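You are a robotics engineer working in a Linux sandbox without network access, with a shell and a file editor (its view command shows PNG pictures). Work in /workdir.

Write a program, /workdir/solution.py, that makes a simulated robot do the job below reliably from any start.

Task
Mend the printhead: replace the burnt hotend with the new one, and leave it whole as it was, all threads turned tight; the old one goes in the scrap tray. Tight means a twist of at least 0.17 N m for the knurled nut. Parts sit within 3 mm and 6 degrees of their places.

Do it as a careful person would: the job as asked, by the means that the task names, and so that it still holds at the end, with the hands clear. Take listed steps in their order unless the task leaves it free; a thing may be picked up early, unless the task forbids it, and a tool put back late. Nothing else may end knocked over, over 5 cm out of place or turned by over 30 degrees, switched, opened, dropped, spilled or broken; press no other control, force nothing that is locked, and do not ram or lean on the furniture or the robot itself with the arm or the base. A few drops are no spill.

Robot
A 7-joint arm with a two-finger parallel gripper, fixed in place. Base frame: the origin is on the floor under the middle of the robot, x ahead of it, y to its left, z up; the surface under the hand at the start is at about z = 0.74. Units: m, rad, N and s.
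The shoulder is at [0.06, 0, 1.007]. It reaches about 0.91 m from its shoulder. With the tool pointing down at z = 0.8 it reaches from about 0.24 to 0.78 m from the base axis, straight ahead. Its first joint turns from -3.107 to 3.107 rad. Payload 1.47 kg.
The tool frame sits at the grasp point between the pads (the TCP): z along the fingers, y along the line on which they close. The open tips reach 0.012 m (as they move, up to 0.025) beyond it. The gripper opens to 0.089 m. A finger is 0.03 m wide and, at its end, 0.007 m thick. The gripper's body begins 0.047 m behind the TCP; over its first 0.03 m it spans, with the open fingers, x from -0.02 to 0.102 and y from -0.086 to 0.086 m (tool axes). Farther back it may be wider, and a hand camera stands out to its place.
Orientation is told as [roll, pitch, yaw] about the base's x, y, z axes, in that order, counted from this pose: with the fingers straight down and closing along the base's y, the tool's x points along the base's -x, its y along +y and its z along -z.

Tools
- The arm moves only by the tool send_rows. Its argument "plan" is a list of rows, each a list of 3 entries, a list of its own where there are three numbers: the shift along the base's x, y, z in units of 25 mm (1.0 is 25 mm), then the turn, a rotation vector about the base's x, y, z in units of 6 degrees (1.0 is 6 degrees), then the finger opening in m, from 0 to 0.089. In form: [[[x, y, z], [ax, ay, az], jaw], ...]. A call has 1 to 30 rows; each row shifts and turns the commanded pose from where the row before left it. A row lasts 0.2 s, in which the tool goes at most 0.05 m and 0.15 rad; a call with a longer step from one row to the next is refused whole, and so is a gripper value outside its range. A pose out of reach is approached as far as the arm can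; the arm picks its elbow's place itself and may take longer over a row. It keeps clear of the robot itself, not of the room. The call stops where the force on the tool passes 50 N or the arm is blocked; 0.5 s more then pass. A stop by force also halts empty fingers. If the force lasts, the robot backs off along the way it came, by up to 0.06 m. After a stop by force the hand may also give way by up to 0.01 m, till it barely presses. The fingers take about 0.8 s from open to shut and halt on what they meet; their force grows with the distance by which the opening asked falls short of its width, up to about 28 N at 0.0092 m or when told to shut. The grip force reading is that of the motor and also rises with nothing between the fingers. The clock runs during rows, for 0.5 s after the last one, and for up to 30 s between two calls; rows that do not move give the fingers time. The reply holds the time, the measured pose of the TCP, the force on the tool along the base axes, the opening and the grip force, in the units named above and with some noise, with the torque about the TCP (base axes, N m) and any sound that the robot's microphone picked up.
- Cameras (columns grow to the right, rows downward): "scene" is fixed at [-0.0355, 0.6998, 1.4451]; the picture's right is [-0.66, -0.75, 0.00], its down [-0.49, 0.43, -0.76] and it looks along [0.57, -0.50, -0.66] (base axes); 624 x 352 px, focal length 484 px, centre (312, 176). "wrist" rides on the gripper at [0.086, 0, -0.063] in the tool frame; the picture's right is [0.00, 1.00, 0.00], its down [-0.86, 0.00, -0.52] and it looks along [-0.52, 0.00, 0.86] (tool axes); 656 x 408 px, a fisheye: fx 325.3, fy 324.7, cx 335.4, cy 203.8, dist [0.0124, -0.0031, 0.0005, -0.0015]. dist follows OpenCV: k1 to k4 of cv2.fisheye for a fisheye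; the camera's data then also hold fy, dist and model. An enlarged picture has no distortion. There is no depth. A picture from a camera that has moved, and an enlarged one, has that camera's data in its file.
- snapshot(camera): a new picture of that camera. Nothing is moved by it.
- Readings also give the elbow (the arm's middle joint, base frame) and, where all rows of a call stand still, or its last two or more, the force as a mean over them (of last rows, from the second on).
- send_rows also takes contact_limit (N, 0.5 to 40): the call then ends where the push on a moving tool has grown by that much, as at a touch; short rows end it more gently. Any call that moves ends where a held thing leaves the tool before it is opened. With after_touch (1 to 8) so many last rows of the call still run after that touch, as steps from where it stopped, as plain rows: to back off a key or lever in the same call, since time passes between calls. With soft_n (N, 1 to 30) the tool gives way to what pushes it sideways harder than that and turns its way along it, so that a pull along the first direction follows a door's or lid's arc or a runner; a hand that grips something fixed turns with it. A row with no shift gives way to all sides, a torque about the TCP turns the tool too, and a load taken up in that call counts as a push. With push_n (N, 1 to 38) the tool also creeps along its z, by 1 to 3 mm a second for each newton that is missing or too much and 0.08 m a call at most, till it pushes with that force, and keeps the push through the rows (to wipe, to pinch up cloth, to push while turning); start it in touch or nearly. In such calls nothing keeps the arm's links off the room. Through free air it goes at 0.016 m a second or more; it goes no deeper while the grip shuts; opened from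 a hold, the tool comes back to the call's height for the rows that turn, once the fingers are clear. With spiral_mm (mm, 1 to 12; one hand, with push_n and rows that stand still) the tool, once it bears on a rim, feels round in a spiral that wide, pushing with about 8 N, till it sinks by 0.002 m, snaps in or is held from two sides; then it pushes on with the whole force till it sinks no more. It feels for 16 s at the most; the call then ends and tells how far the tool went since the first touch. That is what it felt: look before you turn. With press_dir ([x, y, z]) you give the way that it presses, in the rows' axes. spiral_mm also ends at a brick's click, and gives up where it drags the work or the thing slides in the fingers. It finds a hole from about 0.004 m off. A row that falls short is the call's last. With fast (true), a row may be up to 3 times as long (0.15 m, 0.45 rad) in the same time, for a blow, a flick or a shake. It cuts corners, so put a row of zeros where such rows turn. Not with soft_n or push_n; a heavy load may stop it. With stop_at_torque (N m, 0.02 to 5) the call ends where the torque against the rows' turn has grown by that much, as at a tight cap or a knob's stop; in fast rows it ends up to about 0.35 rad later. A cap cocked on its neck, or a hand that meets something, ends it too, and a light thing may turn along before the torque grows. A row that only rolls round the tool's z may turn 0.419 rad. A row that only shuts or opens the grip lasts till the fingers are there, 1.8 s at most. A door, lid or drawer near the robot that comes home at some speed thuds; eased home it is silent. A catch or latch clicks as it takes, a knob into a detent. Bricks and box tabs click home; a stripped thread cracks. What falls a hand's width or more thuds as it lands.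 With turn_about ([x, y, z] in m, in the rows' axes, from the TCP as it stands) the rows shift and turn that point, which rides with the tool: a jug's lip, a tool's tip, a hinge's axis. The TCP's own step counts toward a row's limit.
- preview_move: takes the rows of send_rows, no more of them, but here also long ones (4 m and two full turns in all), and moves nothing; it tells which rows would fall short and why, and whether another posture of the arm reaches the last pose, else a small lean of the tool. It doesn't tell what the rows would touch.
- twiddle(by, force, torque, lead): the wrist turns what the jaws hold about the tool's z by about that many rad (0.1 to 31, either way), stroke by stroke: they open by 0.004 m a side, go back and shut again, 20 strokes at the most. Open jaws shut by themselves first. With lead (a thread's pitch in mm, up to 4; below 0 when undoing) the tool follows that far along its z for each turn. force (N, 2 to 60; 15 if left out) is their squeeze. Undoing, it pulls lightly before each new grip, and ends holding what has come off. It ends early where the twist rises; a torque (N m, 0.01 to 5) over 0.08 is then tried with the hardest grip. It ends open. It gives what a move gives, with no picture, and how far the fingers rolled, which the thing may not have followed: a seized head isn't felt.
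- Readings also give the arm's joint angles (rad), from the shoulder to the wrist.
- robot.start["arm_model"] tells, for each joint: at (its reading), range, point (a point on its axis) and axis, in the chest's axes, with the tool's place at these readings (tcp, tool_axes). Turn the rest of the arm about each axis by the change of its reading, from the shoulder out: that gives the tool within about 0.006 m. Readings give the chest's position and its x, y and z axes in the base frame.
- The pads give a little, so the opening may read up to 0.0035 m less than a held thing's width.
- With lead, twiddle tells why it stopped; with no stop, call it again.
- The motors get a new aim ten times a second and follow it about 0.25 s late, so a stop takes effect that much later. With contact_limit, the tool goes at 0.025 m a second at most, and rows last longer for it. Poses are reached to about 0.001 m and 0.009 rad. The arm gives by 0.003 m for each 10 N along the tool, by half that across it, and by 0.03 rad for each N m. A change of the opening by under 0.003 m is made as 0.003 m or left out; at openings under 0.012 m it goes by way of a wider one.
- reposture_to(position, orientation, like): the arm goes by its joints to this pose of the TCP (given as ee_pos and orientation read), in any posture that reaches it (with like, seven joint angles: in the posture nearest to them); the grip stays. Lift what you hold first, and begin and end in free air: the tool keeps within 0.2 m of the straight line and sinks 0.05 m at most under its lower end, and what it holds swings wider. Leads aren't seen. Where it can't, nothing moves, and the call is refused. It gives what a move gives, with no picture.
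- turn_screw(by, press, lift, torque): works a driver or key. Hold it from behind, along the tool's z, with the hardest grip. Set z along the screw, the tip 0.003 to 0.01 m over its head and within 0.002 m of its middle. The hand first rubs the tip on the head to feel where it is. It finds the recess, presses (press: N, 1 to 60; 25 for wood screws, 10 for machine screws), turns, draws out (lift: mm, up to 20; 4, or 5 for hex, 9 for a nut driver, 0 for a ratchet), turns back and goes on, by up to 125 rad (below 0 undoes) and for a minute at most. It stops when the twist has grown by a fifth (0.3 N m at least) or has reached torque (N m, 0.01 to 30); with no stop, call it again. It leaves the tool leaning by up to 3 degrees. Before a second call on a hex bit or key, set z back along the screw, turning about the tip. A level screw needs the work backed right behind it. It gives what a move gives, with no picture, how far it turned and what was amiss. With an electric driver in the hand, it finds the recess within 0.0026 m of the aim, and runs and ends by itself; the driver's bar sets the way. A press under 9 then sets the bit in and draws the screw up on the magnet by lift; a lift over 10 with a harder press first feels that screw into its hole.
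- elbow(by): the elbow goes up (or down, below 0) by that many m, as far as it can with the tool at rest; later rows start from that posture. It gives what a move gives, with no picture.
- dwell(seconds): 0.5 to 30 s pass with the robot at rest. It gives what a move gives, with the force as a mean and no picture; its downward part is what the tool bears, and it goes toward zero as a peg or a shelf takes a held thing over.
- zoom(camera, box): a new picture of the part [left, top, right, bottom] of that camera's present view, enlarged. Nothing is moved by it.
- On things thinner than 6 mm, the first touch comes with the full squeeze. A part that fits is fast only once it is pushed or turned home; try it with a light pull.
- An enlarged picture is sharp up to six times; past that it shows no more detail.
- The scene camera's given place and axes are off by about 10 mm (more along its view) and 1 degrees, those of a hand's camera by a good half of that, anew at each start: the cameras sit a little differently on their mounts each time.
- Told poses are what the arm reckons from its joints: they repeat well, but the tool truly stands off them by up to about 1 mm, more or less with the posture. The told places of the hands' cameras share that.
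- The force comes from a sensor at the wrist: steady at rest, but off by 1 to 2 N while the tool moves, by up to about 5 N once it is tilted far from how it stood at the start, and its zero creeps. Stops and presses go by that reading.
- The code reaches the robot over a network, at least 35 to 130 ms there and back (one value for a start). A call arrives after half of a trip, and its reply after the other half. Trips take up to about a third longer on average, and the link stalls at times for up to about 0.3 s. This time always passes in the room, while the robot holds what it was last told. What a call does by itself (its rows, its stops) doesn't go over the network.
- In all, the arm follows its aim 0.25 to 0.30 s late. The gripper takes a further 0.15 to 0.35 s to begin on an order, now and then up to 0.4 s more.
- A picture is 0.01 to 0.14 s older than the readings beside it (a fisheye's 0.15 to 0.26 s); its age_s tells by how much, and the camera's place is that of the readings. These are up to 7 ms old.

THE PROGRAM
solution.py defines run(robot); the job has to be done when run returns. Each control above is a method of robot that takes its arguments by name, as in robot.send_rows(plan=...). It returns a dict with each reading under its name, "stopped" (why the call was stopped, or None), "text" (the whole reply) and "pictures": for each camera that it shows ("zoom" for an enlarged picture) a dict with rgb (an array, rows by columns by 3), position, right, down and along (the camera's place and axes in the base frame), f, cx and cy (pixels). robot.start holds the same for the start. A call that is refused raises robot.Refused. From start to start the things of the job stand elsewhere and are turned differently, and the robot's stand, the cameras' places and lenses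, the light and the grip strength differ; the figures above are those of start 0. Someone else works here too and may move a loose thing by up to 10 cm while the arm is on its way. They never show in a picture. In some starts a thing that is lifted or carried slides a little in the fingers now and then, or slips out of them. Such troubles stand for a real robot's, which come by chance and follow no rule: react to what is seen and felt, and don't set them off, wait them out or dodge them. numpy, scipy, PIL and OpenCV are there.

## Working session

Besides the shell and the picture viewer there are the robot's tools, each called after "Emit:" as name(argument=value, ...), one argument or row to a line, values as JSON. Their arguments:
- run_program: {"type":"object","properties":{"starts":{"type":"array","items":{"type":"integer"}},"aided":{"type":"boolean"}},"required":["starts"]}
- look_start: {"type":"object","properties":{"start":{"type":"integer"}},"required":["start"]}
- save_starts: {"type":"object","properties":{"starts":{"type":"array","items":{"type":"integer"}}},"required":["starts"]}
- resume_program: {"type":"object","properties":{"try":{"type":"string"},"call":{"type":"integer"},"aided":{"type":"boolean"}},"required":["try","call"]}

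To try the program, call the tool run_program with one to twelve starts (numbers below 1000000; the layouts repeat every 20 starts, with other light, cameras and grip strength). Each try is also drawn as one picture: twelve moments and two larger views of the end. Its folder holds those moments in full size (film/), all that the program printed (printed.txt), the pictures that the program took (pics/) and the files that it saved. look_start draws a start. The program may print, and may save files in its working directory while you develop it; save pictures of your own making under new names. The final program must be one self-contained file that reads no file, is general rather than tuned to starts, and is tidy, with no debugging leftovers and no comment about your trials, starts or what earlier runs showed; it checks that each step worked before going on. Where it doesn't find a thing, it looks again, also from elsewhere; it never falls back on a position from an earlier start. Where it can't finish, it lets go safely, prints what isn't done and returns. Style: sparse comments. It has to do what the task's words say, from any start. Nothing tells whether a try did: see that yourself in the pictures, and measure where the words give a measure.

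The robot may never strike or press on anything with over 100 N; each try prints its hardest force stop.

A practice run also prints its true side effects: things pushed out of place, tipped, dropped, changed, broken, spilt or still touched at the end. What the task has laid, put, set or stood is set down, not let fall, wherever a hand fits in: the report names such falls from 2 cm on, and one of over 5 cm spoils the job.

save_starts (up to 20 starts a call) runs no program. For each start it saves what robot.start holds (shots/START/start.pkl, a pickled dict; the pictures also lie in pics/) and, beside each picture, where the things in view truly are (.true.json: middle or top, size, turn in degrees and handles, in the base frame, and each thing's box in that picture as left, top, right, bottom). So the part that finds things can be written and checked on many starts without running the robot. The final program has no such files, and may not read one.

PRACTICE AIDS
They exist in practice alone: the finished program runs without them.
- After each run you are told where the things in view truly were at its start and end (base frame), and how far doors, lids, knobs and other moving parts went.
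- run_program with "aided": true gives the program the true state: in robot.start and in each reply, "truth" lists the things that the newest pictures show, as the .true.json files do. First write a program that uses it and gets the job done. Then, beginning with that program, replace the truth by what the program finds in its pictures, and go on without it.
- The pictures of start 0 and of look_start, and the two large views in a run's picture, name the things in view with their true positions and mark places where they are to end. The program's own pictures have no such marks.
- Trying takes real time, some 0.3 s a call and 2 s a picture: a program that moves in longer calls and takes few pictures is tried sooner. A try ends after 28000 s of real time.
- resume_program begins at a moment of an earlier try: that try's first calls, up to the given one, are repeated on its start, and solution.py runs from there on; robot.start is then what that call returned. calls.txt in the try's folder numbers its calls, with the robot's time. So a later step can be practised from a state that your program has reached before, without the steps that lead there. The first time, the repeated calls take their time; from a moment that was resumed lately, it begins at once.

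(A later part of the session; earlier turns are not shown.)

```bash
cd /workdir && cat src/vision.py src/arm.py src/main.py
```

```text
# Pictures

BINS = 12
MAT_CHROMA = np.array([-0.19, 0.25])


def rise(x, edge, width):
    return np.clip((x - edge) / width + 0.5, 0, 1)


def told_pose(pic):
    return Pose(pic["position"], np.array([pic["right"], pic["down"], pic["along"]]).T)


class Mount:
    """The hand camera: its pose in the tool's axes and its colour cast."""

    def __init__(self, pic, tool):
        self.told = tool.inv * told_pose(pic)
        self.pose, self.cast = self.told, None


class View:
    """One picture. A hand picture is placed by the tool's pose and the camera's mount on it."""

    def __init__(self, pic, mount=None, tcp=None, opening=0.0):
        self.pic, self.mount, self.blind = pic, mount, []
        self.rgb = np.ascontiguousarray(pic["rgb"]).astype(np.uint8)
        self.h, self.w = self.rgb.shape[:2]
        if mount:
            self.tool = Pose(tcp, rot(*rotvec(told_pose(pic).R @ mount.told.R.T)))
            self.blind = [(finger_shape(round(opening, 3)), self.tool)]

    @property
    def camera(self):
        return self.tool * self.mount.pose if self.mount else told_pose(self.pic)

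    @cached_property
    def tone(self):
        return cv2.GaussianBlur(np.log(self.rgb.astype(np.float32) + 30), (0, 0), 0.9)

    @cached_property
    def oriented(self):
        """Edge strength for each of BINS directions, spread over a few pixels."""
        smooth = cv2.GaussianBlur(np.log(cv2.medianBlur(self.rgb, 3).astype(np.float32) + 30), (0, 0), 0.9)
        gx, gy = (cv2.Sobel(smooth, cv2.CV_32F, *d) / 8 for d in ((1, 0), (0, 1)))
        xx, xy, yy = (gx * gx).sum(2), (gx * gy).sum(2), (gy * gy).sum(2)
        maps = []
        for a in np.arange(BINS) * PI / BINS:
            across = (xx * np.cos(a) ** 2 + xy * np.sin(2 * a) + yy * np.sin(a) ** 2).clip(0)
            g = (np.sqrt(across) - 1.5 * np.sqrt((xx + yy - across).clip(0))).clip(0).astype(np.float32)
            maps.append(cv2.GaussianBlur(cv2.dilate(g / (g + 0.06), np.ones((3, 3))), (0, 0), 1.2))
        return np.array(maps)

    @cached_property
    def chroma(self):
        """Log red and log blue over green, and the log of green."""
        c = np.log(cv2.GaussianBlur(cv2.medianBlur(self.rgb, 3), (0, 0), 0.8).astype(np.float32) + 10)
        return c[..., 0] - c[..., 1], c[..., 2] - c[..., 1], c[..., 1]

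    @cached_property
    def mat_colour(self):
        """The mat is the bluest large area."""
        a, b, light = self.chroma
        blue = np.where((a + b < 0.4) & (light > 3.5), b - a, -9)
        mat = blue > np.percentile(blue, 97) - 0.12
        return np.array([np.median(c[mat]) for c in (a, b, light)])

    @cached_property
    def colours(self):
        cast = self.mount.cast if self.mount else None
        if cast is None:
            cast = self.mat_colour[:2] - MAT_CHROMA
        a, b, light = self.chroma[0] - cast[0], self.chroma[1] - cast[1], self.chroma[2]
        blue, red = rise(b - a, 0.72, 0.2), rise(a, 0.5, 0.2) * rise(b, -0.45, 0.2) * rise(-b, -0.3, 0.2)
        mat = rise(b - a, 0.25, 0.1) * (1 - blue) * rise(-np.abs(a + b - 0.06), -0.2, 0.1)
        dim = np.median(light[mat > 0.5]) if (mat > 0.5).mean() > 0.02 else 4.7
        purple, brass = rise(np.minimum(a, b), 0.16, 0.16), rise(np.minimum(a + 0.3, -b), 0.3, 0.25)
        return {"mat": mat, "other": 1 - mat, "blue": blue, "red": red, "not red": 1 - red,
                "purple": purple, "brass": brass, "vivid": np.maximum(purple, brass),
                "pale": rise(-np.hypot(a, b), -0.2, 0.1) * rise(light, dim - 0.3, 0.4),
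                "dark": rise(-light, 0.5 - dim, 0.5) * (1 - blue)}

    def project(self, pts, camera=None):
        c = (camera or self.camera).inv(pts)
        pic, z = self.pic, np.maximum(c[..., 2], 1e-6)
        x, y = c[..., 0] / z, c[..., 1] / z
        if pic.get("model") == "fisheye":
            r = np.maximum(np.sqrt(x * x + y * y), 1e-9)
            t = np.arctan(r)
            k = t * np.polyval([*pic["dist"][::-1], 1], t * t) / r
            x, y = x * k, y * k
        return np.stack([pic["cx"] + pic["f"] * x, pic["cy"] + pic.get("fy", pic["f"]) * y], -1) - 0.5

    def inside(self, px, margin=2):
        x, y = px[..., 0], px[..., 1]
        return (x >= margin) & (y >= margin) & (x < self.w - 1 - margin) & (y < self.h - 1 - margin)

    def sample(self, image, px, *layer):
        x, y = (np.round(px[..., k].clip(0, n - 1)).astype(int) for k, n in enumerate((self.w, self.h)))
        return image[(*layer, y, x)] * self.inside(px)

    def scale(self, point):
        """Pixels per metre at that point."""
        return self.pic["f"] / np.linalg.norm(point - self.camera.p)

    def silhouette(self, bodies):
        mask = np.zeros((self.h, self.w), np.uint8)
        for shape, pose in [*bodies, *self.blind]:
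            for pts in shape.hulls:
                px = self.project(pose(pts)).clip(-3000, 3000)
                cv2.fillConvexPoly(mask, cv2.convexHull(px.round().astype(np.int32)), 1)
        return cv2.dilate(mask, np.ones((7, 7))) > 0

    def visible_edges(self, shape, pose, others=()):
        """Points (in the shape's axes), their pixels and the edges' normals in the picture."""
        eye = self.camera.p
        local, tangents = shape.edges(pose.inv(eye))
        pts = pose(local)
        px = self.project(pts)
        along = self.project(pts + tangents @ pose.R.T * 0.1 * MM) - px
        length = np.linalg.norm(along, axis=1)
        ok = self.inside(px, 4) & (length > 0.03 * MM * self.scale(pose.p))
        ok[ok] = ~hidden(pts[ok], eye, [(shape, pose), *others, *self.blind])
        return local[ok], px[ok], along[ok][:, ::-1] * (1, -1) / length[ok, None]

    def nearest_edges(self, px, normals, reach):
        """Offsets along the normals to the likeliest edges, and how clear those are."""
        steps = np.arange(-np.ceil(reach) - 1, np.ceil(reach) + 1.1, 0.5)
        line = px[:, None] + steps[None, :, None] * normals[:, None]
        side = normals[:, None, ::-1] * (1, -1)
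        profile = sum(cv2.remap(self.tone, (line + k * side).astype(np.float32), None, cv2.INTER_LINEAR,
                                borderMode=cv2.BORDER_REPLICATE) for k in (-1.5, 0, 1.5)) / 3
        g = np.linalg.norm(profile[:, 2:] - profile[:, :-2], axis=2)
        left, mid, right, steps = g[:, :-2], g[:, 1:-1], g[:, 2:], steps[2:-2]
        clear = np.where((mid >= left) & (mid > right) & (mid > 0.012), mid / (mid + 0.04), 0)
        best = (clear * np.exp(-(steps / reach) ** 2)).argmax(1)
        i = np.arange(len(px)), best
        bend = np.minimum(left[i] - 2 * mid[i] + right[i], -1e-9)
        return steps[best] + 0.25 * ((left[i] - right[i]) / bend).clip(-1, 1), clear[i]

    def match(self, shape, pose, others, reach):
        local, px, normals = self.visible_edges(shape, pose, others)
        if len(local) < 20:
            return None
        return (local, normals, *self.nearest_edges(px, normals, reach))

    def support(self, shape, pose, others=()):
        """The share of the expected edges that the picture shows."""
        m = self.match(shape, pose, others, 4.0)
        near = max(1.3, 0.35 * MM * self.scale(pose.p))
        return np.mean((np.abs(m[2]) < near) & (m[3] > 0.25)) if m else 0.0

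    def edge_score(self, shape, pose, shifts, others=()):
        """How well the edges fit under each of the shifts."""
        local, _, normals = self.visible_edges(shape, pose, others)
        if len(local) < 20:
            return np.zeros(len(shifts))
        thin = slice(None, None, max(1, len(local) // 200))
        bins = np.round(np.arctan2(normals[thin, 1], normals[thin, 0]) / PI * BINS).astype(int) % BINS
        return self.sample(self.oriented, self.project(pose(local[thin]) + shifts[:, None]), bins).mean(1)

    def colour_score(self, shape, pose, shifts=np.zeros((1, 3))):
        """How well the colours fit under each of the shifts; the first colour counts most."""
        score, floor = 1.0, 0.1
        for colour, pts in shape.spots.items():
            share = self.sample(self.colours[colour], self.project(pose(pts) + shifts[:, None])).mean(1)
            score, floor = score * (floor + (1 - floor) * share), 0.3
        return score


# Fitting

def jacobian(pixels, normals, count):
    base = pixels(np.zeros(count))
    return np.stack([((pixels(d) - base) * normals).sum(1) / 1e-5 for d in np.eye(count) * 1e-5], 1)


def solve(rows, reach, prior, drift):
    """A robust step for the parameters, which a prior of that spread draws back from their drift."""
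    J, offsets, clear = (np.concatenate(c) for c in zip(*rows))
    step = np.zeros(len(prior))
    for k in range(5):
        miss = (offsets - J @ step) / (reach * (1.5 if k == 0 else 0.6))
        w = 0.2 * clear / (1 + miss ** 2) ** 2 / max(1.0, reach / 2) ** 2
        step = np.linalg.solve(J.T @ (J * w[:, None]) + np.diag(prior ** -2.0),
                               J.T @ (w * offsets) - drift / prior ** 2)
    return step


def refine(view, shape, pose, spread, others=(), axes=np.eye(3)):
    """Fits the pose to the edges; spread is the prior for three shifts and three turns in those axes."""
    basis, drift = np.kron(np.eye(2), axes), np.zeros(6)
    for k in range(7):
        reach = max(2.0, 1.2 * MM * view.scale(pose.p) * 0.7 ** k)
        m = view.match(shape, pose, others, reach)
        if not m:
            break
        J = jacobian(lambda d: view.project(pose.moved(basis @ d)(m[0])), m[1], 6)
        step = solve([(J, m[2], m[3])], reach, np.array(spread), drift)
        pose, drift = pose.moved(basis @ step), drift + step
    return pose


def best_shift(view, shape, poses, shifts, others=()):
    """The best of the poses under the best of the shifts, and its edge score."""
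    scores = np.array([view.edge_score(shape, pose, shifts, others) for pose in poses])
    i, j = np.unravel_index(scores.argmax(), scores.shape)
    return poses[i].shifted(shifts[j]), scores[i, j]


def hunt(view, shape, places, yaws):
    """The likeliest upright poses at those places as (score, pose), the best first."""
    colour, pts = next(iter(shape.spots.items()))
    near = cv2.dilate(view.colours[colour], np.ones((9, 9)))
    reach = np.linalg.norm(pts[:, :2], axis=1).min()
    probes = level(circle(reach, n=6), pts[:, 2].mean())
    places = places[view.sample(near, view.project(places[:, None] + probes)).max(1) > 0.4]
    if not len(places):
        return []
    scores = np.array([view.colour_score(shape, at(yaw=yaw), places) for yaw in yaws])
    gap = yaws[1] - yaws[0] if len(yaws) > 1 else 0.0
    found = []
    for _ in range(10):
        i, j = np.unravel_index(scores.argmax(), scores.shape)
        if scores[i, j] < 0.12:
            break
        poses = [at(*places[j], yaws[i] + turn) for turn in np.unique(np.linspace(-gap, gap, 7))]
        pose, edges = best_shift(view, shape, poses, grid(9 * MM, 1.5 * MM))
        found.append((view.colour_score(shape, pose)[0] * edges, pose))
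        scores[np.ix_(np.abs(wrap(yaws - yaws[i])) <= 1.5 * gap,
                      np.linalg.norm(places - places[j], axis=1) < 14 * MM)] = 0
    return sorted(found, key=lambda f: -f[0])


def calibrate(views, shape, pose):
    """Fits the camera's mount and the pose of a fixed shape that all the views show."""
    mount, drift = views[0].mount, np.zeros(12)
    prior = np.array([0.02, 0.02, 0.0002, 0.0005, 0.0005, 0.1, 0.01, 0.01, 0.01, 0.02, 0.02, 0.02])
    for k in range(12):
        reach, rows = max(2.0, 2.5 * MM * views[0].scale(pose.p) * 0.75 ** k), []
        for view in views:
            m = view.match(shape, pose, (), reach)
            if m:
                def pixels(d):
                    return view.project(pose.moved(d[:6])(m[0]), view.tool * mount.pose.moved(d[6:]))
                rows.append((jacobian(pixels, m[1], 12), m[2], m[3]))
        if not rows:
            break
        step = solve(rows, reach, prior, drift)
        pose, mount.pose, drift = pose.moved(step[:6]), mount.pose.moved(step[6:]), drift + step
    return pose


def fit_mount(views, shape, rough):
    """Calibrates the views' mount, starting from the likeliest heights; gives the support and the shape's pose."""
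    mount, starts, fits = views[0].mount, [], []
    poses = [rough.turned(a * DEG) for a in (-3, 0, 3)]
    # Each view places the shape off by the mount's error, which turns with the tool.
    A = np.concatenate([np.c_[np.eye(2), -view.tool.R[:2, :2]] for view in views])
    for dz in np.arange(-21, 22, 3) * MM:
        mount.pose = mount.told.shifted((0, 0, dz))
        seen, scores = zip(*(best_shift(view, shape, poses, grid(30 * MM, 1.5 * MM)) for view in views))
        x = np.linalg.lstsq(A, np.concatenate([pose.p[:2] for pose in seen]), rcond=None)[0]
        yaw = rough.yaw + np.median([wrap(pose.yaw - rough.yaw) for pose in seen])
        starts.append((sum(scores), at(*x[:2], TABLE, yaw), mount.told.shifted((*x[2:], dz))))
    for _, pose, mount.pose in sorted(starts, key=lambda s: -s[0])[:3]:
        for turn in (0, PI, PI):
            pose = calibrate(views, shape, pose.turned(turn))
            fits.append((np.mean([view.support(shape, pose) for view in views]), pose, mount.pose))
    support, pose, mount.pose = max(fits, key=lambda fit: fit[0])
    return support, at(*pose.p[:2], TABLE, pose.yaw)
# The arm

WRIST_RANGE = 2.75
ARM_LENGTH, HAND_LENGTH, WRIST_OFFSET = 0.649, 0.247, 0.076


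def heading(tool):
    return Pose(R=tool.R @ DOWN).yaw


def wrist_angle(tool):
    """About where the last joint stands when the elbow is up."""
    return wrap(azimuth(tool.p) - heading(tool) - PI)


class Arm:
    """Keeps the commanded pose (aim) and the last readings."""

    def __init__(self, robot):
        self.robot, self.now = robot, robot.start
        self.aim, self.jaw = self.pose, min(0.089, self.width)
        self.mount = Mount(robot.start["pictures"]["wrist"], self.pose)
        self.lens = View(robot.start["pictures"]["wrist"])
        self.shoulder = np.array(robot.start["chest position"]) + robot.start["arm_model"]["point"][1]

    @property
    def pose(self):
        return Pose(self.now["ee_pos"], Rotation.from_euler("xyz", self.now["orientation"]).as_matrix() @ DOWN)

    @property
    def width(self):
        return self.now["gripper_width"]

    @property
    def stopped(self):
        return self.now["stopped"] or ""

    def reaches(self, tool):
        d = self.shoulder - tool((0, 0, -HAND_LENGTH))
        along = d @ tool.R[:, 2]
        stretch = np.hypot(np.sqrt(d @ d - along ** 2) - WRIST_OFFSET, along)
        return 0.2 < stretch < ARM_LENGTH - 0.012 and abs(wrist_angle(tool)) < WRIST_RANGE

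    def call(self, name, **args):
        """Runs one of the robot's own motions."""
        self.now = getattr(self.robot, name)(**args)
        self.aim = self.pose

    def line(self, goal, step):
        """Poses from the aim to the goal, turning the way that the last joint allows."""
        turn = wrap(heading(goal) - heading(self.aim))
        wrist = self.now["joint angles"][6] + wrap(azimuth(goal.p) - azimuth(self.aim.p)) - turn
        if abs(wrist) > PI and abs(turn) > 0.2:
            turn += 2 * PI * np.sign(wrist)
        shift, lean = goal.p - self.aim.p, rotvec(rot(z=-turn) @ goal.R @ self.aim.R.T)
        n = int(max(np.linalg.norm(shift) / step, (abs(turn) + np.linalg.norm(lean)) / 0.14)) + 1
        return [Pose(self.aim.p + shift * k, rot(z=turn * k) @ rot(*lean * k) @ self.aim.R)
                for k in np.arange(1, n + 1) / n]

    def follow(self, poses, hold=0, **limits):
        """True if the tool went all the way."""
        poses = poses + poses[-1:] * hold
        for k in range(0, len(poses), 30):
            part = poses[k:k + 30]
            steps = [a.to(b) for a, b in zip([self.aim] + part, part)]
            plan = [[(d[:3] / 0.025).tolist(), (d[3:] / (6 * DEG)).tolist(), float(self.jaw)] for d in steps]
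            self.now = self.robot.send_rows(plan=plan, **limits)
            if self.stopped or "out of reach" in self.now["text"]:
                self.aim = self.pose
                return False
            self.aim = part[-1]
        return True

    def move(self, goal, step=0.02, hold=0, **limits):
        return self.follow(self.line(goal, step), hold, **limits)

    def lift(self, dz, step=0.01, **limits):
        return self.move(self.aim.raised(dz), step, **limits)

    def roll(self, angle, step=0.4, **limits):
        n = int(abs(angle) / step) + 1
        return self.follow([self.aim * at(yaw=angle * k / n) for k in range(1, n + 1)], **limits)

    def set_jaw(self, opening):
        if opening != self.jaw:
            self.jaw = opening
            self.follow([self.aim])

    def settle(self, goal, within=0.25 * MM):
        """Shifts the aim until the measured pose is level with the goal."""
        for gain in (0.8, 0.6, 0.6, 0.5, 0.5):
            miss = self.pose.to(goal)
            if np.hypot(*miss[:2]) < within and abs(miss[2]) < MM and np.linalg.norm(miss[3:]) < within / 0.03:
                break
            self.move(self.aim.moved(miss * gain))

    def view(self, reply):
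        return View(next(iter(reply["pictures"].values())), self.mount, self.now["ee_pos"], self.width)

    def snapshot(self):
        return self.view(self.robot.snapshot(camera="wrist"))

    def zoom(self, point, radius):
        camera, lens = self.pose * self.mount.pose, self.lens
        half = np.clip(lens.pic["f"] * radius / np.linalg.norm(point - camera.p), 40, lens.h / 2 - 1)
        x, y = lens.project(point, camera).clip(half, (lens.w - half, lens.h - half))
        box = [int(v) for v in (x - half, y - half, x + half, y + half)]
        return self.view(self.robot.zoom(camera="wrist", box=box))
def persist(step, *args):
    for _ in range(6):
        try:
            return step(*args)
        except Setback as setback:
            reason = setback
    raise Unfinished(reason)


def run(robot):
    job = Job(robot)
    steps = [("find the printhead", job.get_bearings)]
    steps += [(f"take off the {p.name}", job.take_off, p) for p in (*job.nuts, job.cover, job.fan, job.clamp)]
    steps += [("put the burnt hotend in the scrap tray", job.discard, job.burnt)]
    steps += [(f"fit the {p.name}", job.mount, p) for p in (job.new, job.clamp, job.fan, job.cover)]
    steps += [("screw a nut on tight", job.screw_on, nut) for nut in job.nuts]
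    try:
        while steps:
            persist(*steps[0][1:])
            steps.pop(0)
        print("The hotend is replaced and both nuts are tight.")
    except (Unfinished, robot.Refused) as trouble:
        print(f"Stopped: {trouble}. Not done: {'; '.join(step[0] for step in steps)}.")
    if job.bench:
        persist(job.withdraw)
```

```bash
cd /workdir && cat src/job.py
```

```text
# The job

LYING = (3 * MM, 3 * MM, 0.2 * MM, 0.003, 0.003, 0.08)
ON_STUD = (0.2 * MM, 0.2 * MM, 3 * MM, 0.003, 0.003, 0.001)
IN_HAND = (4 * MM, 0.6 * MM, 3 * MM, 0.005, 0.06, 0.01)
NUT_IN_HAND = (0.2 * MM, 0.3 * MM, 3 * MM, 0.001, 0.001, 0.001)
SEATED = (3 * MM, 3 * MM, 3 * MM, 0.05, 0.05, 0.05)
HOVER, THREAD, PITCH = 35 * MM, 6.2 * MM, MM
SNUG, TIGHT, LEAST_TIGHT = 0.16, 0.28, 0.21
NUDGES = np.array([(0, 0, 0), (0, 0, 0), (0, 1, 0), (0, -1, 0), (1, 0, 0), (-1, 0, 0)]) * MM


class Job:
    def __init__(self, robot):
        self.robot, self.arm = robot, Arm(robot)
        self.nuts, self.cover, self.fan, self.clamp, self.burnt, self.new, self.tray = make_things()
        self.fixture = Thing("fixture", fixture_shape(), 1)
        self.things = [self.fixture, *self.nuts, self.cover, self.fan, self.clamp, self.burnt, self.new, self.tray]
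        self.bench = self.held = self.grip = self.in_hand = None

    def bodies(self, *but):
        return [(t.shape, t.pose) for t in self.things if t.pose and t is not self.held and t not in but]

    def load(self):
        return [(self.held.shape, self.arm.pose * self.in_hand)] if self.held else []

    def seat(self, thing):
        return self.fixture.pose * thing.seat

    def over(self, x, y, z, yaw):
        return self.fixture.pose * hand(x, y, z, yaw * DEG)

    # Moving

    def fits(self, tool, opening, heights, margin=4 * MM):
        """Whether the hand can stand there with that opening."""
        opening = round(opening, 3)
        return (self.arm.reaches(tool) and self.bench.headroom(heights, tool(finger_points(opening))) > 0.5 * MM
                and self.bench.headroom(heights, tool(body_points(opening))) > margin)

    def travel(self, goal, opening=None):
        """Up, across and down to the goal, as low as the things on the way allow."""
        arm = self.arm
        widths = {round(w, 3) for w in (arm.width, opening or arm.width)}
        points = [f(w) for w in widths for f in (finger_points, body_points)]
        if self.held:
            points.append(self.in_hand(box_points(self.held.shape)))
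        points, heights = np.concatenate(points), grow(self.bench.heights(self.bodies()), 6 * MM)
        way = [arm.aim] + arm.line(Pose((*goal.p[:2], arm.aim.p[2]), goal.R), 0.015)
        need = np.array([tool.p[2] - self.bench.headroom(heights, tool(points)) + 8 * MM for tool in way])
        need[[0, -1]] = np.maximum(need[[0, -1]], (arm.aim.p[2], goal.p[2]))
        k = np.arange(len(way))
        need = (need - 0.012 * (np.abs(k[:, None] - k) - 1).clip(0)).max(1)
        went = need[0] < arm.aim.p[2] + MM or arm.lift(need[0] - arm.aim.p[2])
        arm.jaw = opening or arm.jaw
        went = went and arm.follow([tool.raised(z - tool.p[2]) for tool, z in zip(way, need)][1:], hold=1)
        if went and arm.aim.p[2] > goal.p[2] + MM:
            went = arm.move(goal, 0.01, hold=1, contact_limit=8)
        if np.linalg.norm(arm.pose.p - arm.aim.p) > 1.5 * MM:
            arm.aim = arm.pose
        self.check_hold()
        if not went:
            raise Setback(f"the arm was stopped on its way: {arm.stopped or 'out of reach'}")

    # Finding

    def find_printhead(self):
        shape = printhead_shape([*self.nuts, self.cover, self.clamp])
        places = grid(0.85, 6 * MM) + (0, 0, TABLE)
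        places = places[np.abs(np.hypot(places[:, 0], places[:, 1]) - 0.55) < 0.3]

        def candidates(view):
            found = hunt(view, shape, places, np.arange(24) * 15 * DEG)[:1]
            # Of its two like sides, the nozzle's is the one toward the robot.
            return [(score, pose if pose.R[:, 1] @ pose.p > 0 else pose.turned(PI)) for score, pose in found]

        def lookouts():
            seen = [c for pic in self.robot.start["pictures"].values() for c in candidates(View(pic))]
            for _, pose in sorted(seen, key=lambda c: -c[0]):
                yield pose * hand(-0.02, -0.12, 0.29)
            for angle in np.array((30, 60, 0, -30, -60, 90)) * DEG:
                yield at(yaw=angle) * hand(0.42, 0, TABLE + 0.33, -PI / 2)

        for tool in lookouts():
            try:
                self.swing_to(tool)
            except self.robot.Refused:
                continue
            for score, pose in candidates(self.arm.snapshot()):
                if score > 0.12:
                    self.fixture.pose = pose
                    return shape
        raise Unfinished("the printhead was not found")

    def swing_to(self, tool):
        """Goes to a high pose with the elbow up, which leaves the wrist free to turn."""
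        arm = self.arm
        if arm.aim.p[2] < TABLE + 0.32:
            arm.lift(TABLE + 0.32 - arm.aim.p[2], 0.03)
        arm.call("reposture_to", position=tool.p.tolist(), orientation=[0, 0, float(heading(tool))],
                 like=[float(azimuth(tool.p)), 0, 0, 1.9, 0, 1.4, float(wrist_angle(tool))])
        arm.aim = tool
        arm.move(tool, hold=1)

    def get_bearings(self):
        """Finds the fixture, the hand camera's true place, the tray, the new hotend and the free mat."""
        arm, shape = self.arm, self.find_printhead()
        surveys = []
        for x, yaw in ((0.08, 0), (-0.08, -180)):
            arm.move(self.over(x, -0.04, 0.27, yaw), 0.03, hold=2)
            surveys.append(arm.snapshot())
        arm.mount.cast = np.mean([view.mat_colour[:2] for view in surveys], 0) - MAT_CHROMA
        self.bench = Bench(self.fixture.pose, surveys, [(shape, self.fixture.pose)])
        views = []
        for x, y, yaw in ((0, 0, -180), (0, -0.02, -90), (0.03, -0.04, 0), (-0.02, 0.01, 0)):
            self.travel(self.over(x, y, 0.14, yaw))
            views.append(arm.zoom(self.fixture.pose((0, 0, 0.03)), 0.1))
        support, self.fixture.pose = fit_mount(views, shape, self.fixture.pose)
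        if support < 0.7:
            raise Setback("the printhead could not be made out from close by")
        for part in (*self.nuts, self.cover, self.fan, self.clamp, self.burnt):
            part.pose = self.seat(part)
        for thing in (self.tray, self.new):
            thing.pose = next(iter(self.guesses(thing, surveys)), None)
        self.bench = Bench(self.fixture.pose, surveys, self.bodies())

    def guesses(self, thing, views):
        """Where the pictures suggest that the thing lies, the likeliest first."""
        cells = self.bench.cells[::2, ::2].reshape(-1, 3)
        below = self.bench.read(self.bench.relief(self.bodies(thing)), cells)
        places = (cells + np.outer(below + thing.lie, (0, 0, 1)))[below < 0.02]
        for other in self.things:
            if other is not thing and other.pose and other.name == thing.name:
                places = places[np.linalg.norm((places - other.pose.p)[:, :2], axis=1) > 0.02]
        found = sorted((f for view in views for f in hunt(view, thing.shape, places, thing.yaws)), key=lambda f: -f[0])
        poses = []
        for score, pose in found:
            if score > 0.05 and all(np.linalg.norm(pose.p - p.p) > 0.015 for p in poses):
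                poses.append(pose)
        if thing.pose:
            poses = [min(thing.twins(pose), key=lambda p: abs(wrap(p.yaw - thing.pose.yaw))) for pose in poses]
        return poses[:3]

    def sight(self, thing, guess, reach=10 * MM):
        """The thing's pose from a close picture, or None if it is not about there."""
        shape, others = thing.shape, self.bodies(thing) + self.load()
        view = self.arm.zoom(guess(shape.middle), max(0.07, shape.radius + 0.025))
        turns = (0,) if thing in self.nuts else np.arange(-9, 10, 3) * DEG
        pose, _ = best_shift(view, shape, [guess.turned(a) for a in turns], grid(reach, 0.8 * MM), others)
        pose = refine(view, shape, pose, LYING, others)
        if view.support(shape, pose, others) > 0.42:
            return at(*pose.p[:2], guess.p[2], pose.yaw)
        return None

    def best_grip(self, thing, pose):
        heights = self.bench.heights(self.bodies(thing))
        grips = sorted(thing.grips, key=lambda g: g.cost)
        return next((g for seat in (True, False) for margin in (15 * MM, 4 * MM) for g in grips
                     if g.for_seat == seat and self.fits(pose * g.pose, g.opening, heights, margin)), None)

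    def inspect(self, thing, guess):
        """Goes over the guessed place and looks. True if the thing is there."""
        grip = self.best_grip(thing, guess)
        if grip:
            self.travel((guess * grip.pose).raised(HOVER), grip.opening)
        else:
            self.travel(self.lookout(guess.p, 0.13))
        pose = self.sight(thing, guess)
        thing.pose = pose or thing.pose
        return pose is not None

    def lookout(self, point, height, turn=0.0):
        """A pose from which the hand camera shows that point."""
        for back in np.arange(0, 0.3, 0.02):
            tool = at(*point[:2], 0, azimuth(point)) * hand(-back, 0, TABLE + height, turn - PI / 2)
            if self.arm.reaches(tool):
                break
        return tool.raised(max(0, 0.02 - self.bench.headroom(self.bench.leaflet + TABLE, tool(body_points(0.089)))))

    def locate(self, thing):
        """Leaves the hand over the thing, its pose fresh. Looks further afield if it has gone."""
        if thing.pose and self.inspect(thing, thing.pose):
            return
        tools = [self.lookout(thing.pose.p, 0.22)] if thing.pose else []
        tools += [self.over(x, y, 0.27, yaw) for x, y, yaw in ((0.08, -0.04, 0), (-0.08, -0.04, -180),
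                                                               (0, -0.1, -90), (0.12, -0.1, -150), (-0.12, -0.1, -30))]
        for tool in filter(self.arm.reaches, tools):
            self.travel(tool, 0.089)
            view = self.arm.snapshot()
            for guess in self.guesses(thing, [view]):
                if self.inspect(thing, guess):
                    self.bench.update(view, self.bodies() + self.load())
                    return
        raise Unfinished(f"the {thing.name} was not found")

    # Taking hold

    def approach(self, thing):
        """Brings the open fingers round the thing."""
        arm = self.arm
        self.locate(thing)
        grip = self.best_grip(thing, thing.pose)
        if not grip:
            raise Setback(f"the fingers have no room at the {thing.name}")
        goal = thing.pose * grip.pose
        if np.abs(arm.aim.to(goal)[3:]).max() > 0.2 or abs(arm.jaw - grip.opening) > MM:
            self.travel(goal.raised(HOVER), grip.opening)
        arm.move(goal.raised(HOVER - 8 * MM))
        if not arm.move(goal, 5 * MM, hold=1, contact_limit=6):
            raise Setback(f"the fingers met something at the {thing.name}")
        pose = self.sight(thing, thing.pose, 4 * MM)
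        if not pose or np.linalg.norm(pose.p - thing.pose.p) > 2.5 * MM:
            raise Setback(f"the {thing.name} has moved")
        thing.pose, self.grip = pose, grip
        arm.settle(pose * grip.pose)

    def pick(self, thing):
        self.approach(thing)
        self.arm.set_jaw(0)
        if abs(self.arm.width - self.grip.width) > 3 * MM:
            self.arm.set_jaw(self.grip.opening)
            raise Setback(f"the {thing.name} was not gripped well")
        x, _, z = self.arm.pose.inv(thing.pose.p)
        self.held, self.in_hand = thing, Pose((x, 0, z), self.grip.pose.inv.R)
        self.arm.lift(6 * MM, 2 * MM)
        self.check_hold()

    def check_hold(self):
        thing = self.held
        if thing and ("left the tool" in self.arm.stopped or self.arm.width < self.grip.width - 4 * MM):
            self.held, last = None, self.arm.pose * self.in_hand
            thing.pose = at(*last.p[:2], TABLE + thing.lie, last.yaw)
            raise Setback(f"the {thing.name} slipped out of the fingers")

    def regard(self):
        """Measures how the held thing sits in the fingers."""
        shape, guess = self.held.shape, self.arm.pose * self.in_hand
        view = self.arm.zoom(guess(shape.middle), max(0.06, shape.radius + 0.015))
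        tool, pivot = view.tool, at(z=18 * MM)
        tilts, shifts, spread = range(-12, 13, 3), grid(7 * MM, 0.7 * MM)[:, (0, 2, 1)], IN_HAND
        if self.held in self.nuts:
            # A nut is too small to tell its distance, so it is taken to slide straight down.
            tilts, shifts, spread = (0,), shifts[shifts[:, 0] == 0], NUT_IN_HAND
        poses = [tool * pivot * Pose(R=rot(y=a * DEG)) * pivot.inv * self.in_hand for a in tilts]
        pose, _ = best_shift(view, shape, poses, shifts @ tool.R.T, self.bodies())
        pose = refine(view, shape, pose, spread, self.bodies(), tool.R)
        if view.support(shape, pose, self.bodies()) > 0.42:
            self.in_hand = tool.inv * pose
        return view

    # Putting down

    def touch_down(self, goal, beyond, force=2.5):
        """Lowers the held thing till it bears on something; tells how far above the goal that was."""
        arm = self.arm
        arm.lift(goal.p[2] - beyond - arm.pose.p[2], MM, contact_limit=force)
        self.check_hold()
        return arm.pose.p[2] - goal.p[2]

    def let_go(self, pose):
        self.arm.set_jaw(self.grip.opening)
        self.held.pose, self.held = pose, None
        self.arm.lift(HOVER, hold=1)

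    def lay(self, target):
        goal = target * self.in_hand.inv
        self.arm.move(goal.raised(5 * MM), 4 * MM, contact_limit=5)
        self.check_hold()
        if self.touch_down(goal, 8 * MM) > 4 * MM:
            raise Setback(f"something is in the way of the {self.held.name}")
        self.let_go(target)

    def free_place(self):
        """A pose on the bare mat at which the held thing can be left and taken up again."""
        thing, bench, home = self.held, self.bench, self.fixture.pose
        hands = [(finger_shape(round(t.grips[0].opening, 3)), t.pose * t.grips[0].pose)
                 for t in self.things if t.grips and t.pose and t is not thing]
        whole = [(t.shape, self.seat(t)) for t in (self.clamp, self.cover, *self.nuts)]
        room, heights = bench.room(self.bodies() + hands), bench.heights(self.bodies() + whole)
        cells = bench.cells[::4, ::4][room[::4, ::4] > 0.02]
        fingers = self.in_hand.inv(finger_points(round(self.grip.opening, 3)))
        footprint = np.r_[box_points(thing.shape)[::3], fingers[::7]]
        options = []
        for turn in np.array((0, 180, 90, -90, 45, -45, 135, -135)) * DEG:
            pose = at(z=thing.lie, yaw=home.yaw + turn)
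            gaps = bench.read(room, cells[:, None] + pose(footprint)).min(1)
            costs = np.linalg.norm(cells - home.p, axis=1) + 10 * (0.02 - gaps).clip(0) + 0.1 * (turn != 0)
            options += [(costs[k], pose.shifted(cells[k])) for k in np.argsort(costs)[:300] if gaps[k] > 3 * MM]
        for _, pose in sorted(options, key=lambda o: o[0]):
            if self.fits(pose * self.in_hand.inv, self.grip.opening, heights, 15 * MM) and any(
                    g.for_seat and self.fits(pose * g.pose, g.opening, heights, 15 * MM) for g in thing.grips):
                return pose
        raise Unfinished(f"there is no room for the {thing.name}")

    def park(self):
        thing = self.held
        for _ in range(4):
            target = self.free_place()
            self.travel((target * self.in_hand.inv).raised(0.03))
            self.regard()
            self.bench.update(self.arm.snapshot(), self.bodies() + self.load())
            if self.bench.read(self.bench.room(self.bodies()), target(box_points(thing.shape))).min() > 0:
                return self.lay(target)
        raise Setback(f"no bare place was found for the {thing.name}")

    def scrap(self):
        """Lays the held hotend in the tray, as near to its middle as the arm reaches."""
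        tray, thing = self.tray, self.held
        self.locate(tray)
        heights = self.bench.heights(self.bodies())
        options = [(np.linalg.norm(shift) + 0.003 * abs(wrist_angle(pose * self.in_hand.inv)), pose)
                   for shift in grid(0.025, 0.005) for yaw in np.arange(24) * 15 * DEG
                   for pose in [tray.pose * at(*shift[:2], 4 * MM + thing.lie, yaw)]]
        walls = grow(heights, 6 * MM)
        for _, target in sorted(options, key=lambda o: o[0]):
            goal = target * self.in_hand.inv
            if self.bench.headroom(walls, target(box_points(thing.shape))) > -MM and self.fits(
                    goal, self.grip.opening, walls - MM):
                self.travel(goal.raised(0.035))
                self.regard()
                seen = self.sight(tray, tray.pose)
                if not seen or np.linalg.norm(seen.p - tray.pose.p) > 6 * MM:
                    raise Setback("the scrap tray has moved")
                return self.lay(target)
        raise Unfinished("the scrap tray is out of reach")

    def put_in(self):
        """Lowers the held part into its seat, a nut onto the start of its thread, and lets go."""
        arm, thing = self.arm, self.held
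        heights = self.bench.heights(self.bodies())
        seats = thing.twins(self.seat(thing).raised(THREAD * (thing in self.nuts)))
        target = next((s for s in seats if self.fits(s * self.in_hand.inv, self.grip.opening, heights)), None)
        if not target or not self.grip.for_seat:
            raise Setback(f"the {thing.name} cannot be put in as it is held")
        self.travel((target * self.in_hand.inv).raised(thing.entry + 8 * MM))
        for attempt in range(6):
            seat = self.as_seen(self.regard(), self.clamp if thing is self.fan else self.fixture) * target
            gap = (self.tuck_in if thing is self.fan else self.lower_in)(seat, attempt)
            if gap < 1.5 * MM:
                return self.let_go(target)
            arm.lift(thing.entry + 4 * MM - gap, 3 * MM)
            self.check_hold()
        raise Setback(f"the {thing.name} did not go in")

    def as_seen(self, view, base):
        """The small shift and turn by which this picture shows the base off its known pose."""
        others = self.bodies(base) + self.load()
        pose = refine(view, base.shape, base.pose, LYING, others)
        if view.support(base.shape, pose, others) < 0.7:
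            return Pose()
        return at(*pose.p[:2], base.pose.p[2], pose.yaw) * base.pose.inv

    def lower_in(self, seat, attempt):
        """Straight down; tells how far above the seat the part came to rest."""
        arm, thing = self.arm, self.held
        goal = seat * self.in_hand.inv
        above = goal.shifted(seat.R @ NUDGES[attempt]).raised(thing.entry + 3 * MM)
        arm.move(above, 4 * MM)
        arm.settle(above)
        if self.touch_down(goal, 3 * MM, 4) > 1.5 * MM and thing is not self.new:
            arm.call("send_rows", plan=[[[0, 0, 0], [0, 0, 0], 0.0]] * 3, push_n=8, spiral_mm=2)
            self.check_hold()
        return arm.pose.p[2] - goal.p[2]

    def tuck_in(self, seat, attempt):
        """One corner first, against the two walls there, then level; tells the gap that is left."""
        arm, tool = self.arm, self.in_hand.inv
        corner = (seat * at(yaw=PI / 4 + attempt * PI / 2)).R[:, 0]
        tilted = Pose(seat.p, rot(*np.cross((0, 0, 5 * DEG), corner)) @ seat.R)
        start, goal = tilted.shifted(-2.2 * MM * corner) * tool, seat * tool
        arm.move(start.raised(self.held.entry + 4 * MM), 4 * MM)
        self.touch_down(start, MM)
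        arm.move(arm.aim.shifted(4.4 * MM * corner), MM)
        arm.move(goal.shifted(2 * MM * corner).raised(MM), 0.7 * MM, contact_limit=12)
        arm.move(goal.raised(arm.aim.p[2] - goal.p[2]), MM)
        return self.touch_down(goal, 3 * MM, 4)

    # Threads

    def nut_height(self, nut):
        """How far above its seat the nut is on its stud, or None if it is not there."""
        seat, others = self.seat(nut), self.bodies(nut)
        view = self.arm.zoom(seat((0, 0, 0.01)), 0.06)
        shifts = np.array([(x, y, z) for x, y, _ in grid(0.5 * MM, 0.5 * MM) for z in np.arange(-1, 13, 0.4) * MM])
        pose, _ = best_shift(view, nut.shape, [seat], shifts, others)
        pose = refine(view, nut.shape, pose, ON_STUD, others)
        if view.support(nut.shape, pose, others) > 0.42:
            nut.pose = seat.raised(pose.p[2] - seat.p[2])
            return pose.p[2] - seat.p[2]
        return None

    def arc(self, nut):
        """The headings between which the hand has room to turn the nut, in the tightening direction."""
        heights, arcs = self.bench.heights(self.bodies(nut)), []
        for side in (-1, 1):
            yaws = azimuth(nut.pose.p) - PI - side * np.arange(2.5, 0.05, -0.1)
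            tools = [hand(*self.seat(nut)(nut.grips[0].pose.p), yaw) for yaw in yaws]
            room = np.minimum.accumulate([self.bench.headroom(heights, tool(body_points(0.036))) for tool in tools])
            free = yaws[room > min(0.03, room[8] - MM)]
            arcs.append((len(free) + room[len(free) - 1] if room[8] > 0.01 else 0, free.max(), free.min()))
        score, first, last = max(arcs)
        if not score:
            raise Unfinished("the hand has no room to turn a nut")
        return first, last

    def round_nut(self, nut, yaw):
        return hand(*nut.pose(nut.grips[0].pose.p), yaw)

    def visit(self, nut):
        """Looks for the nut on its stud; tells its height there, or None."""
        self.grip = nut.grips[0]
        self.travel((self.seat(nut) * self.grip.pose).raised(HOVER), self.grip.opening)
        return self.nut_height(nut)

    def stroke(self, nut, start, end, step, torque=None):
        """Grips the nut and turns it from one heading to the other. False if the torque was reached."""
        arm, way = self.arm, np.sign(start - end)
        goal = self.round_nut(nut, start)
        arm.set_jaw(self.grip.opening)
        arm.roll(wrap(heading(arm.aim) - start + way * 0.8) - way * 0.8)
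        arm.settle(goal, 0.7 * MM)
        idle = arm.now["ft_torque"][2]
        arm.set_jaw(0)
        if abs(arm.width - self.grip.width) > 2 * MM:
            arm.set_jaw(self.grip.opening)
            raise Setback("a nut is not on its stud")
        arm.lift(-way * 1.3 * MM)
        limit = {"stop_at_torque": max(0.1, torque + idle - arm.now["ft_torque"][2])} if torque else {}
        went = arm.roll(start - end, step, **limit)
        if not went and "torque" not in arm.stopped:
            arm.set_jaw(self.grip.opening)
            raise Setback(f"the hand could not turn a nut: {arm.stopped}")
        rise = (heading(arm.pose) - start + way * 0.8 + PI) % (2 * PI) - PI - way * 0.8
        height = np.clip(nut.pose.p[2] - self.seat(nut).p[2] + rise / (2 * PI) * PITCH, 0, THREAD)
        nut.pose = self.seat(nut).raised(height)
        return went

    def step_round(self, nut, yaw):
        goal = self.round_nut(nut, yaw)
        self.travel(goal.raised(0.02), self.grip.opening)
        if not self.arm.move(goal, 4 * MM, contact_limit=6):
            raise Setback("the fingers met something at a nut")

    def unscrew(self, nut):
        """Ends with the nut in the fingers."""
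        arm, (first, last) = self.arm, self.arc(nut)
        self.step_round(nut, last)
        for count in range(1, 60):
            self.stroke(nut, last, first, 0.4)
            if nut.pose.p[2] - self.seat(nut).p[2] > THREAD - 1.5 * MM:
                self.held, self.in_hand = nut, arm.pose.inv * nut.pose.raised(MM)
                if arm.lift(4 * MM, MM, contact_limit=4):
                    self.in_hand = self.grip.pose.inv
                    return self.check_hold()
                self.held = None
            if count % 6 == 0:
                arm.set_jaw(self.grip.opening)
                self.nut_height(nut)
        arm.set_jaw(self.grip.opening)
        raise Setback("a nut did not come off")

    def tighten(self, nut):
        arm, (first, last) = self.arm, self.arc(nut)
        self.step_round(nut, first)
        torque = TIGHT
        for count in range(1, 60):
            near = nut.pose.p[2] - self.seat(nut).p[2] < 1.2 * MM
            free = self.stroke(nut, first, last, 0.12 if near else 0.4, SNUG)
            tight = not free and not self.stroke(nut, first, first - 0.7, 0.03, torque)
            if near and not free:
                # A weak grip may slip below the torque asked for.
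                torque = max(LEAST_TIGHT, torque - 0.02)
            if tight or count % 6 == 0:
                arm.set_jaw(self.grip.opening)
                height = self.nut_height(nut)
                if tight and height is not None and height < 1.5 * MM:
                    return
                if tight:
                    raise Setback("a nut jams before it is home")
        arm.set_jaw(self.grip.opening)
        raise Setback("a nut did not get tight")

    # Steps; each can be begun again after a setback

    def take_off(self, part):
        if not self.held:
            if part in self.nuts and self.visit(part) is not None:
                self.unscrew(part)
            else:
                self.pick(part)
        self.park()

    def discard(self, part):
        if not self.held:
            self.locate(part)
            if self.in_tray(part):
                return
            self.pick(part)
        self.scrap()
        self.locate(part)
        if not self.in_tray(part):
            raise Setback(f"the {part.name} is not in the tray")

    def in_tray(self, thing):
        return self.tray.pose and (np.abs(self.tray.pose.inv(thing.pose.p)[:2]) < (0.05, 0.04)).all()

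    def mount(self, part):
        if self.held:
            self.park()
        self.pick(part)
        self.put_in()
        view = self.arm.zoom(part.pose(part.shape.middle), 0.07)
        pose = refine(view, part.shape, part.pose, SEATED, self.bodies(part))
        miss = part.pose.to(pose)
        if (view.support(part.shape, pose, self.bodies(part)) < 0.42 or np.linalg.norm(miss[:3]) > 2.5 * MM
                or np.linalg.norm(miss[3:]) > 5 * DEG):
            raise Setback(f"the {part.name} does not sit right")

    def screw_on(self, nut):
        if self.held:
            self.park()
        if np.linalg.norm((nut.pose.p - self.seat(nut).p)[:2]) > 0.03 or self.visit(nut) is None:
            self.pick(nut)
            self.put_in()
            if self.nut_height(nut) is None:
                raise Setback("a nut did not stay on its stud")
        self.tighten(nut)

    def withdraw(self):
        """Sets down whatever is held and takes the hand away."""
        if self.held:
            self.park()
        self.travel(self.over(0, -0.08, 0.25, 0))
```

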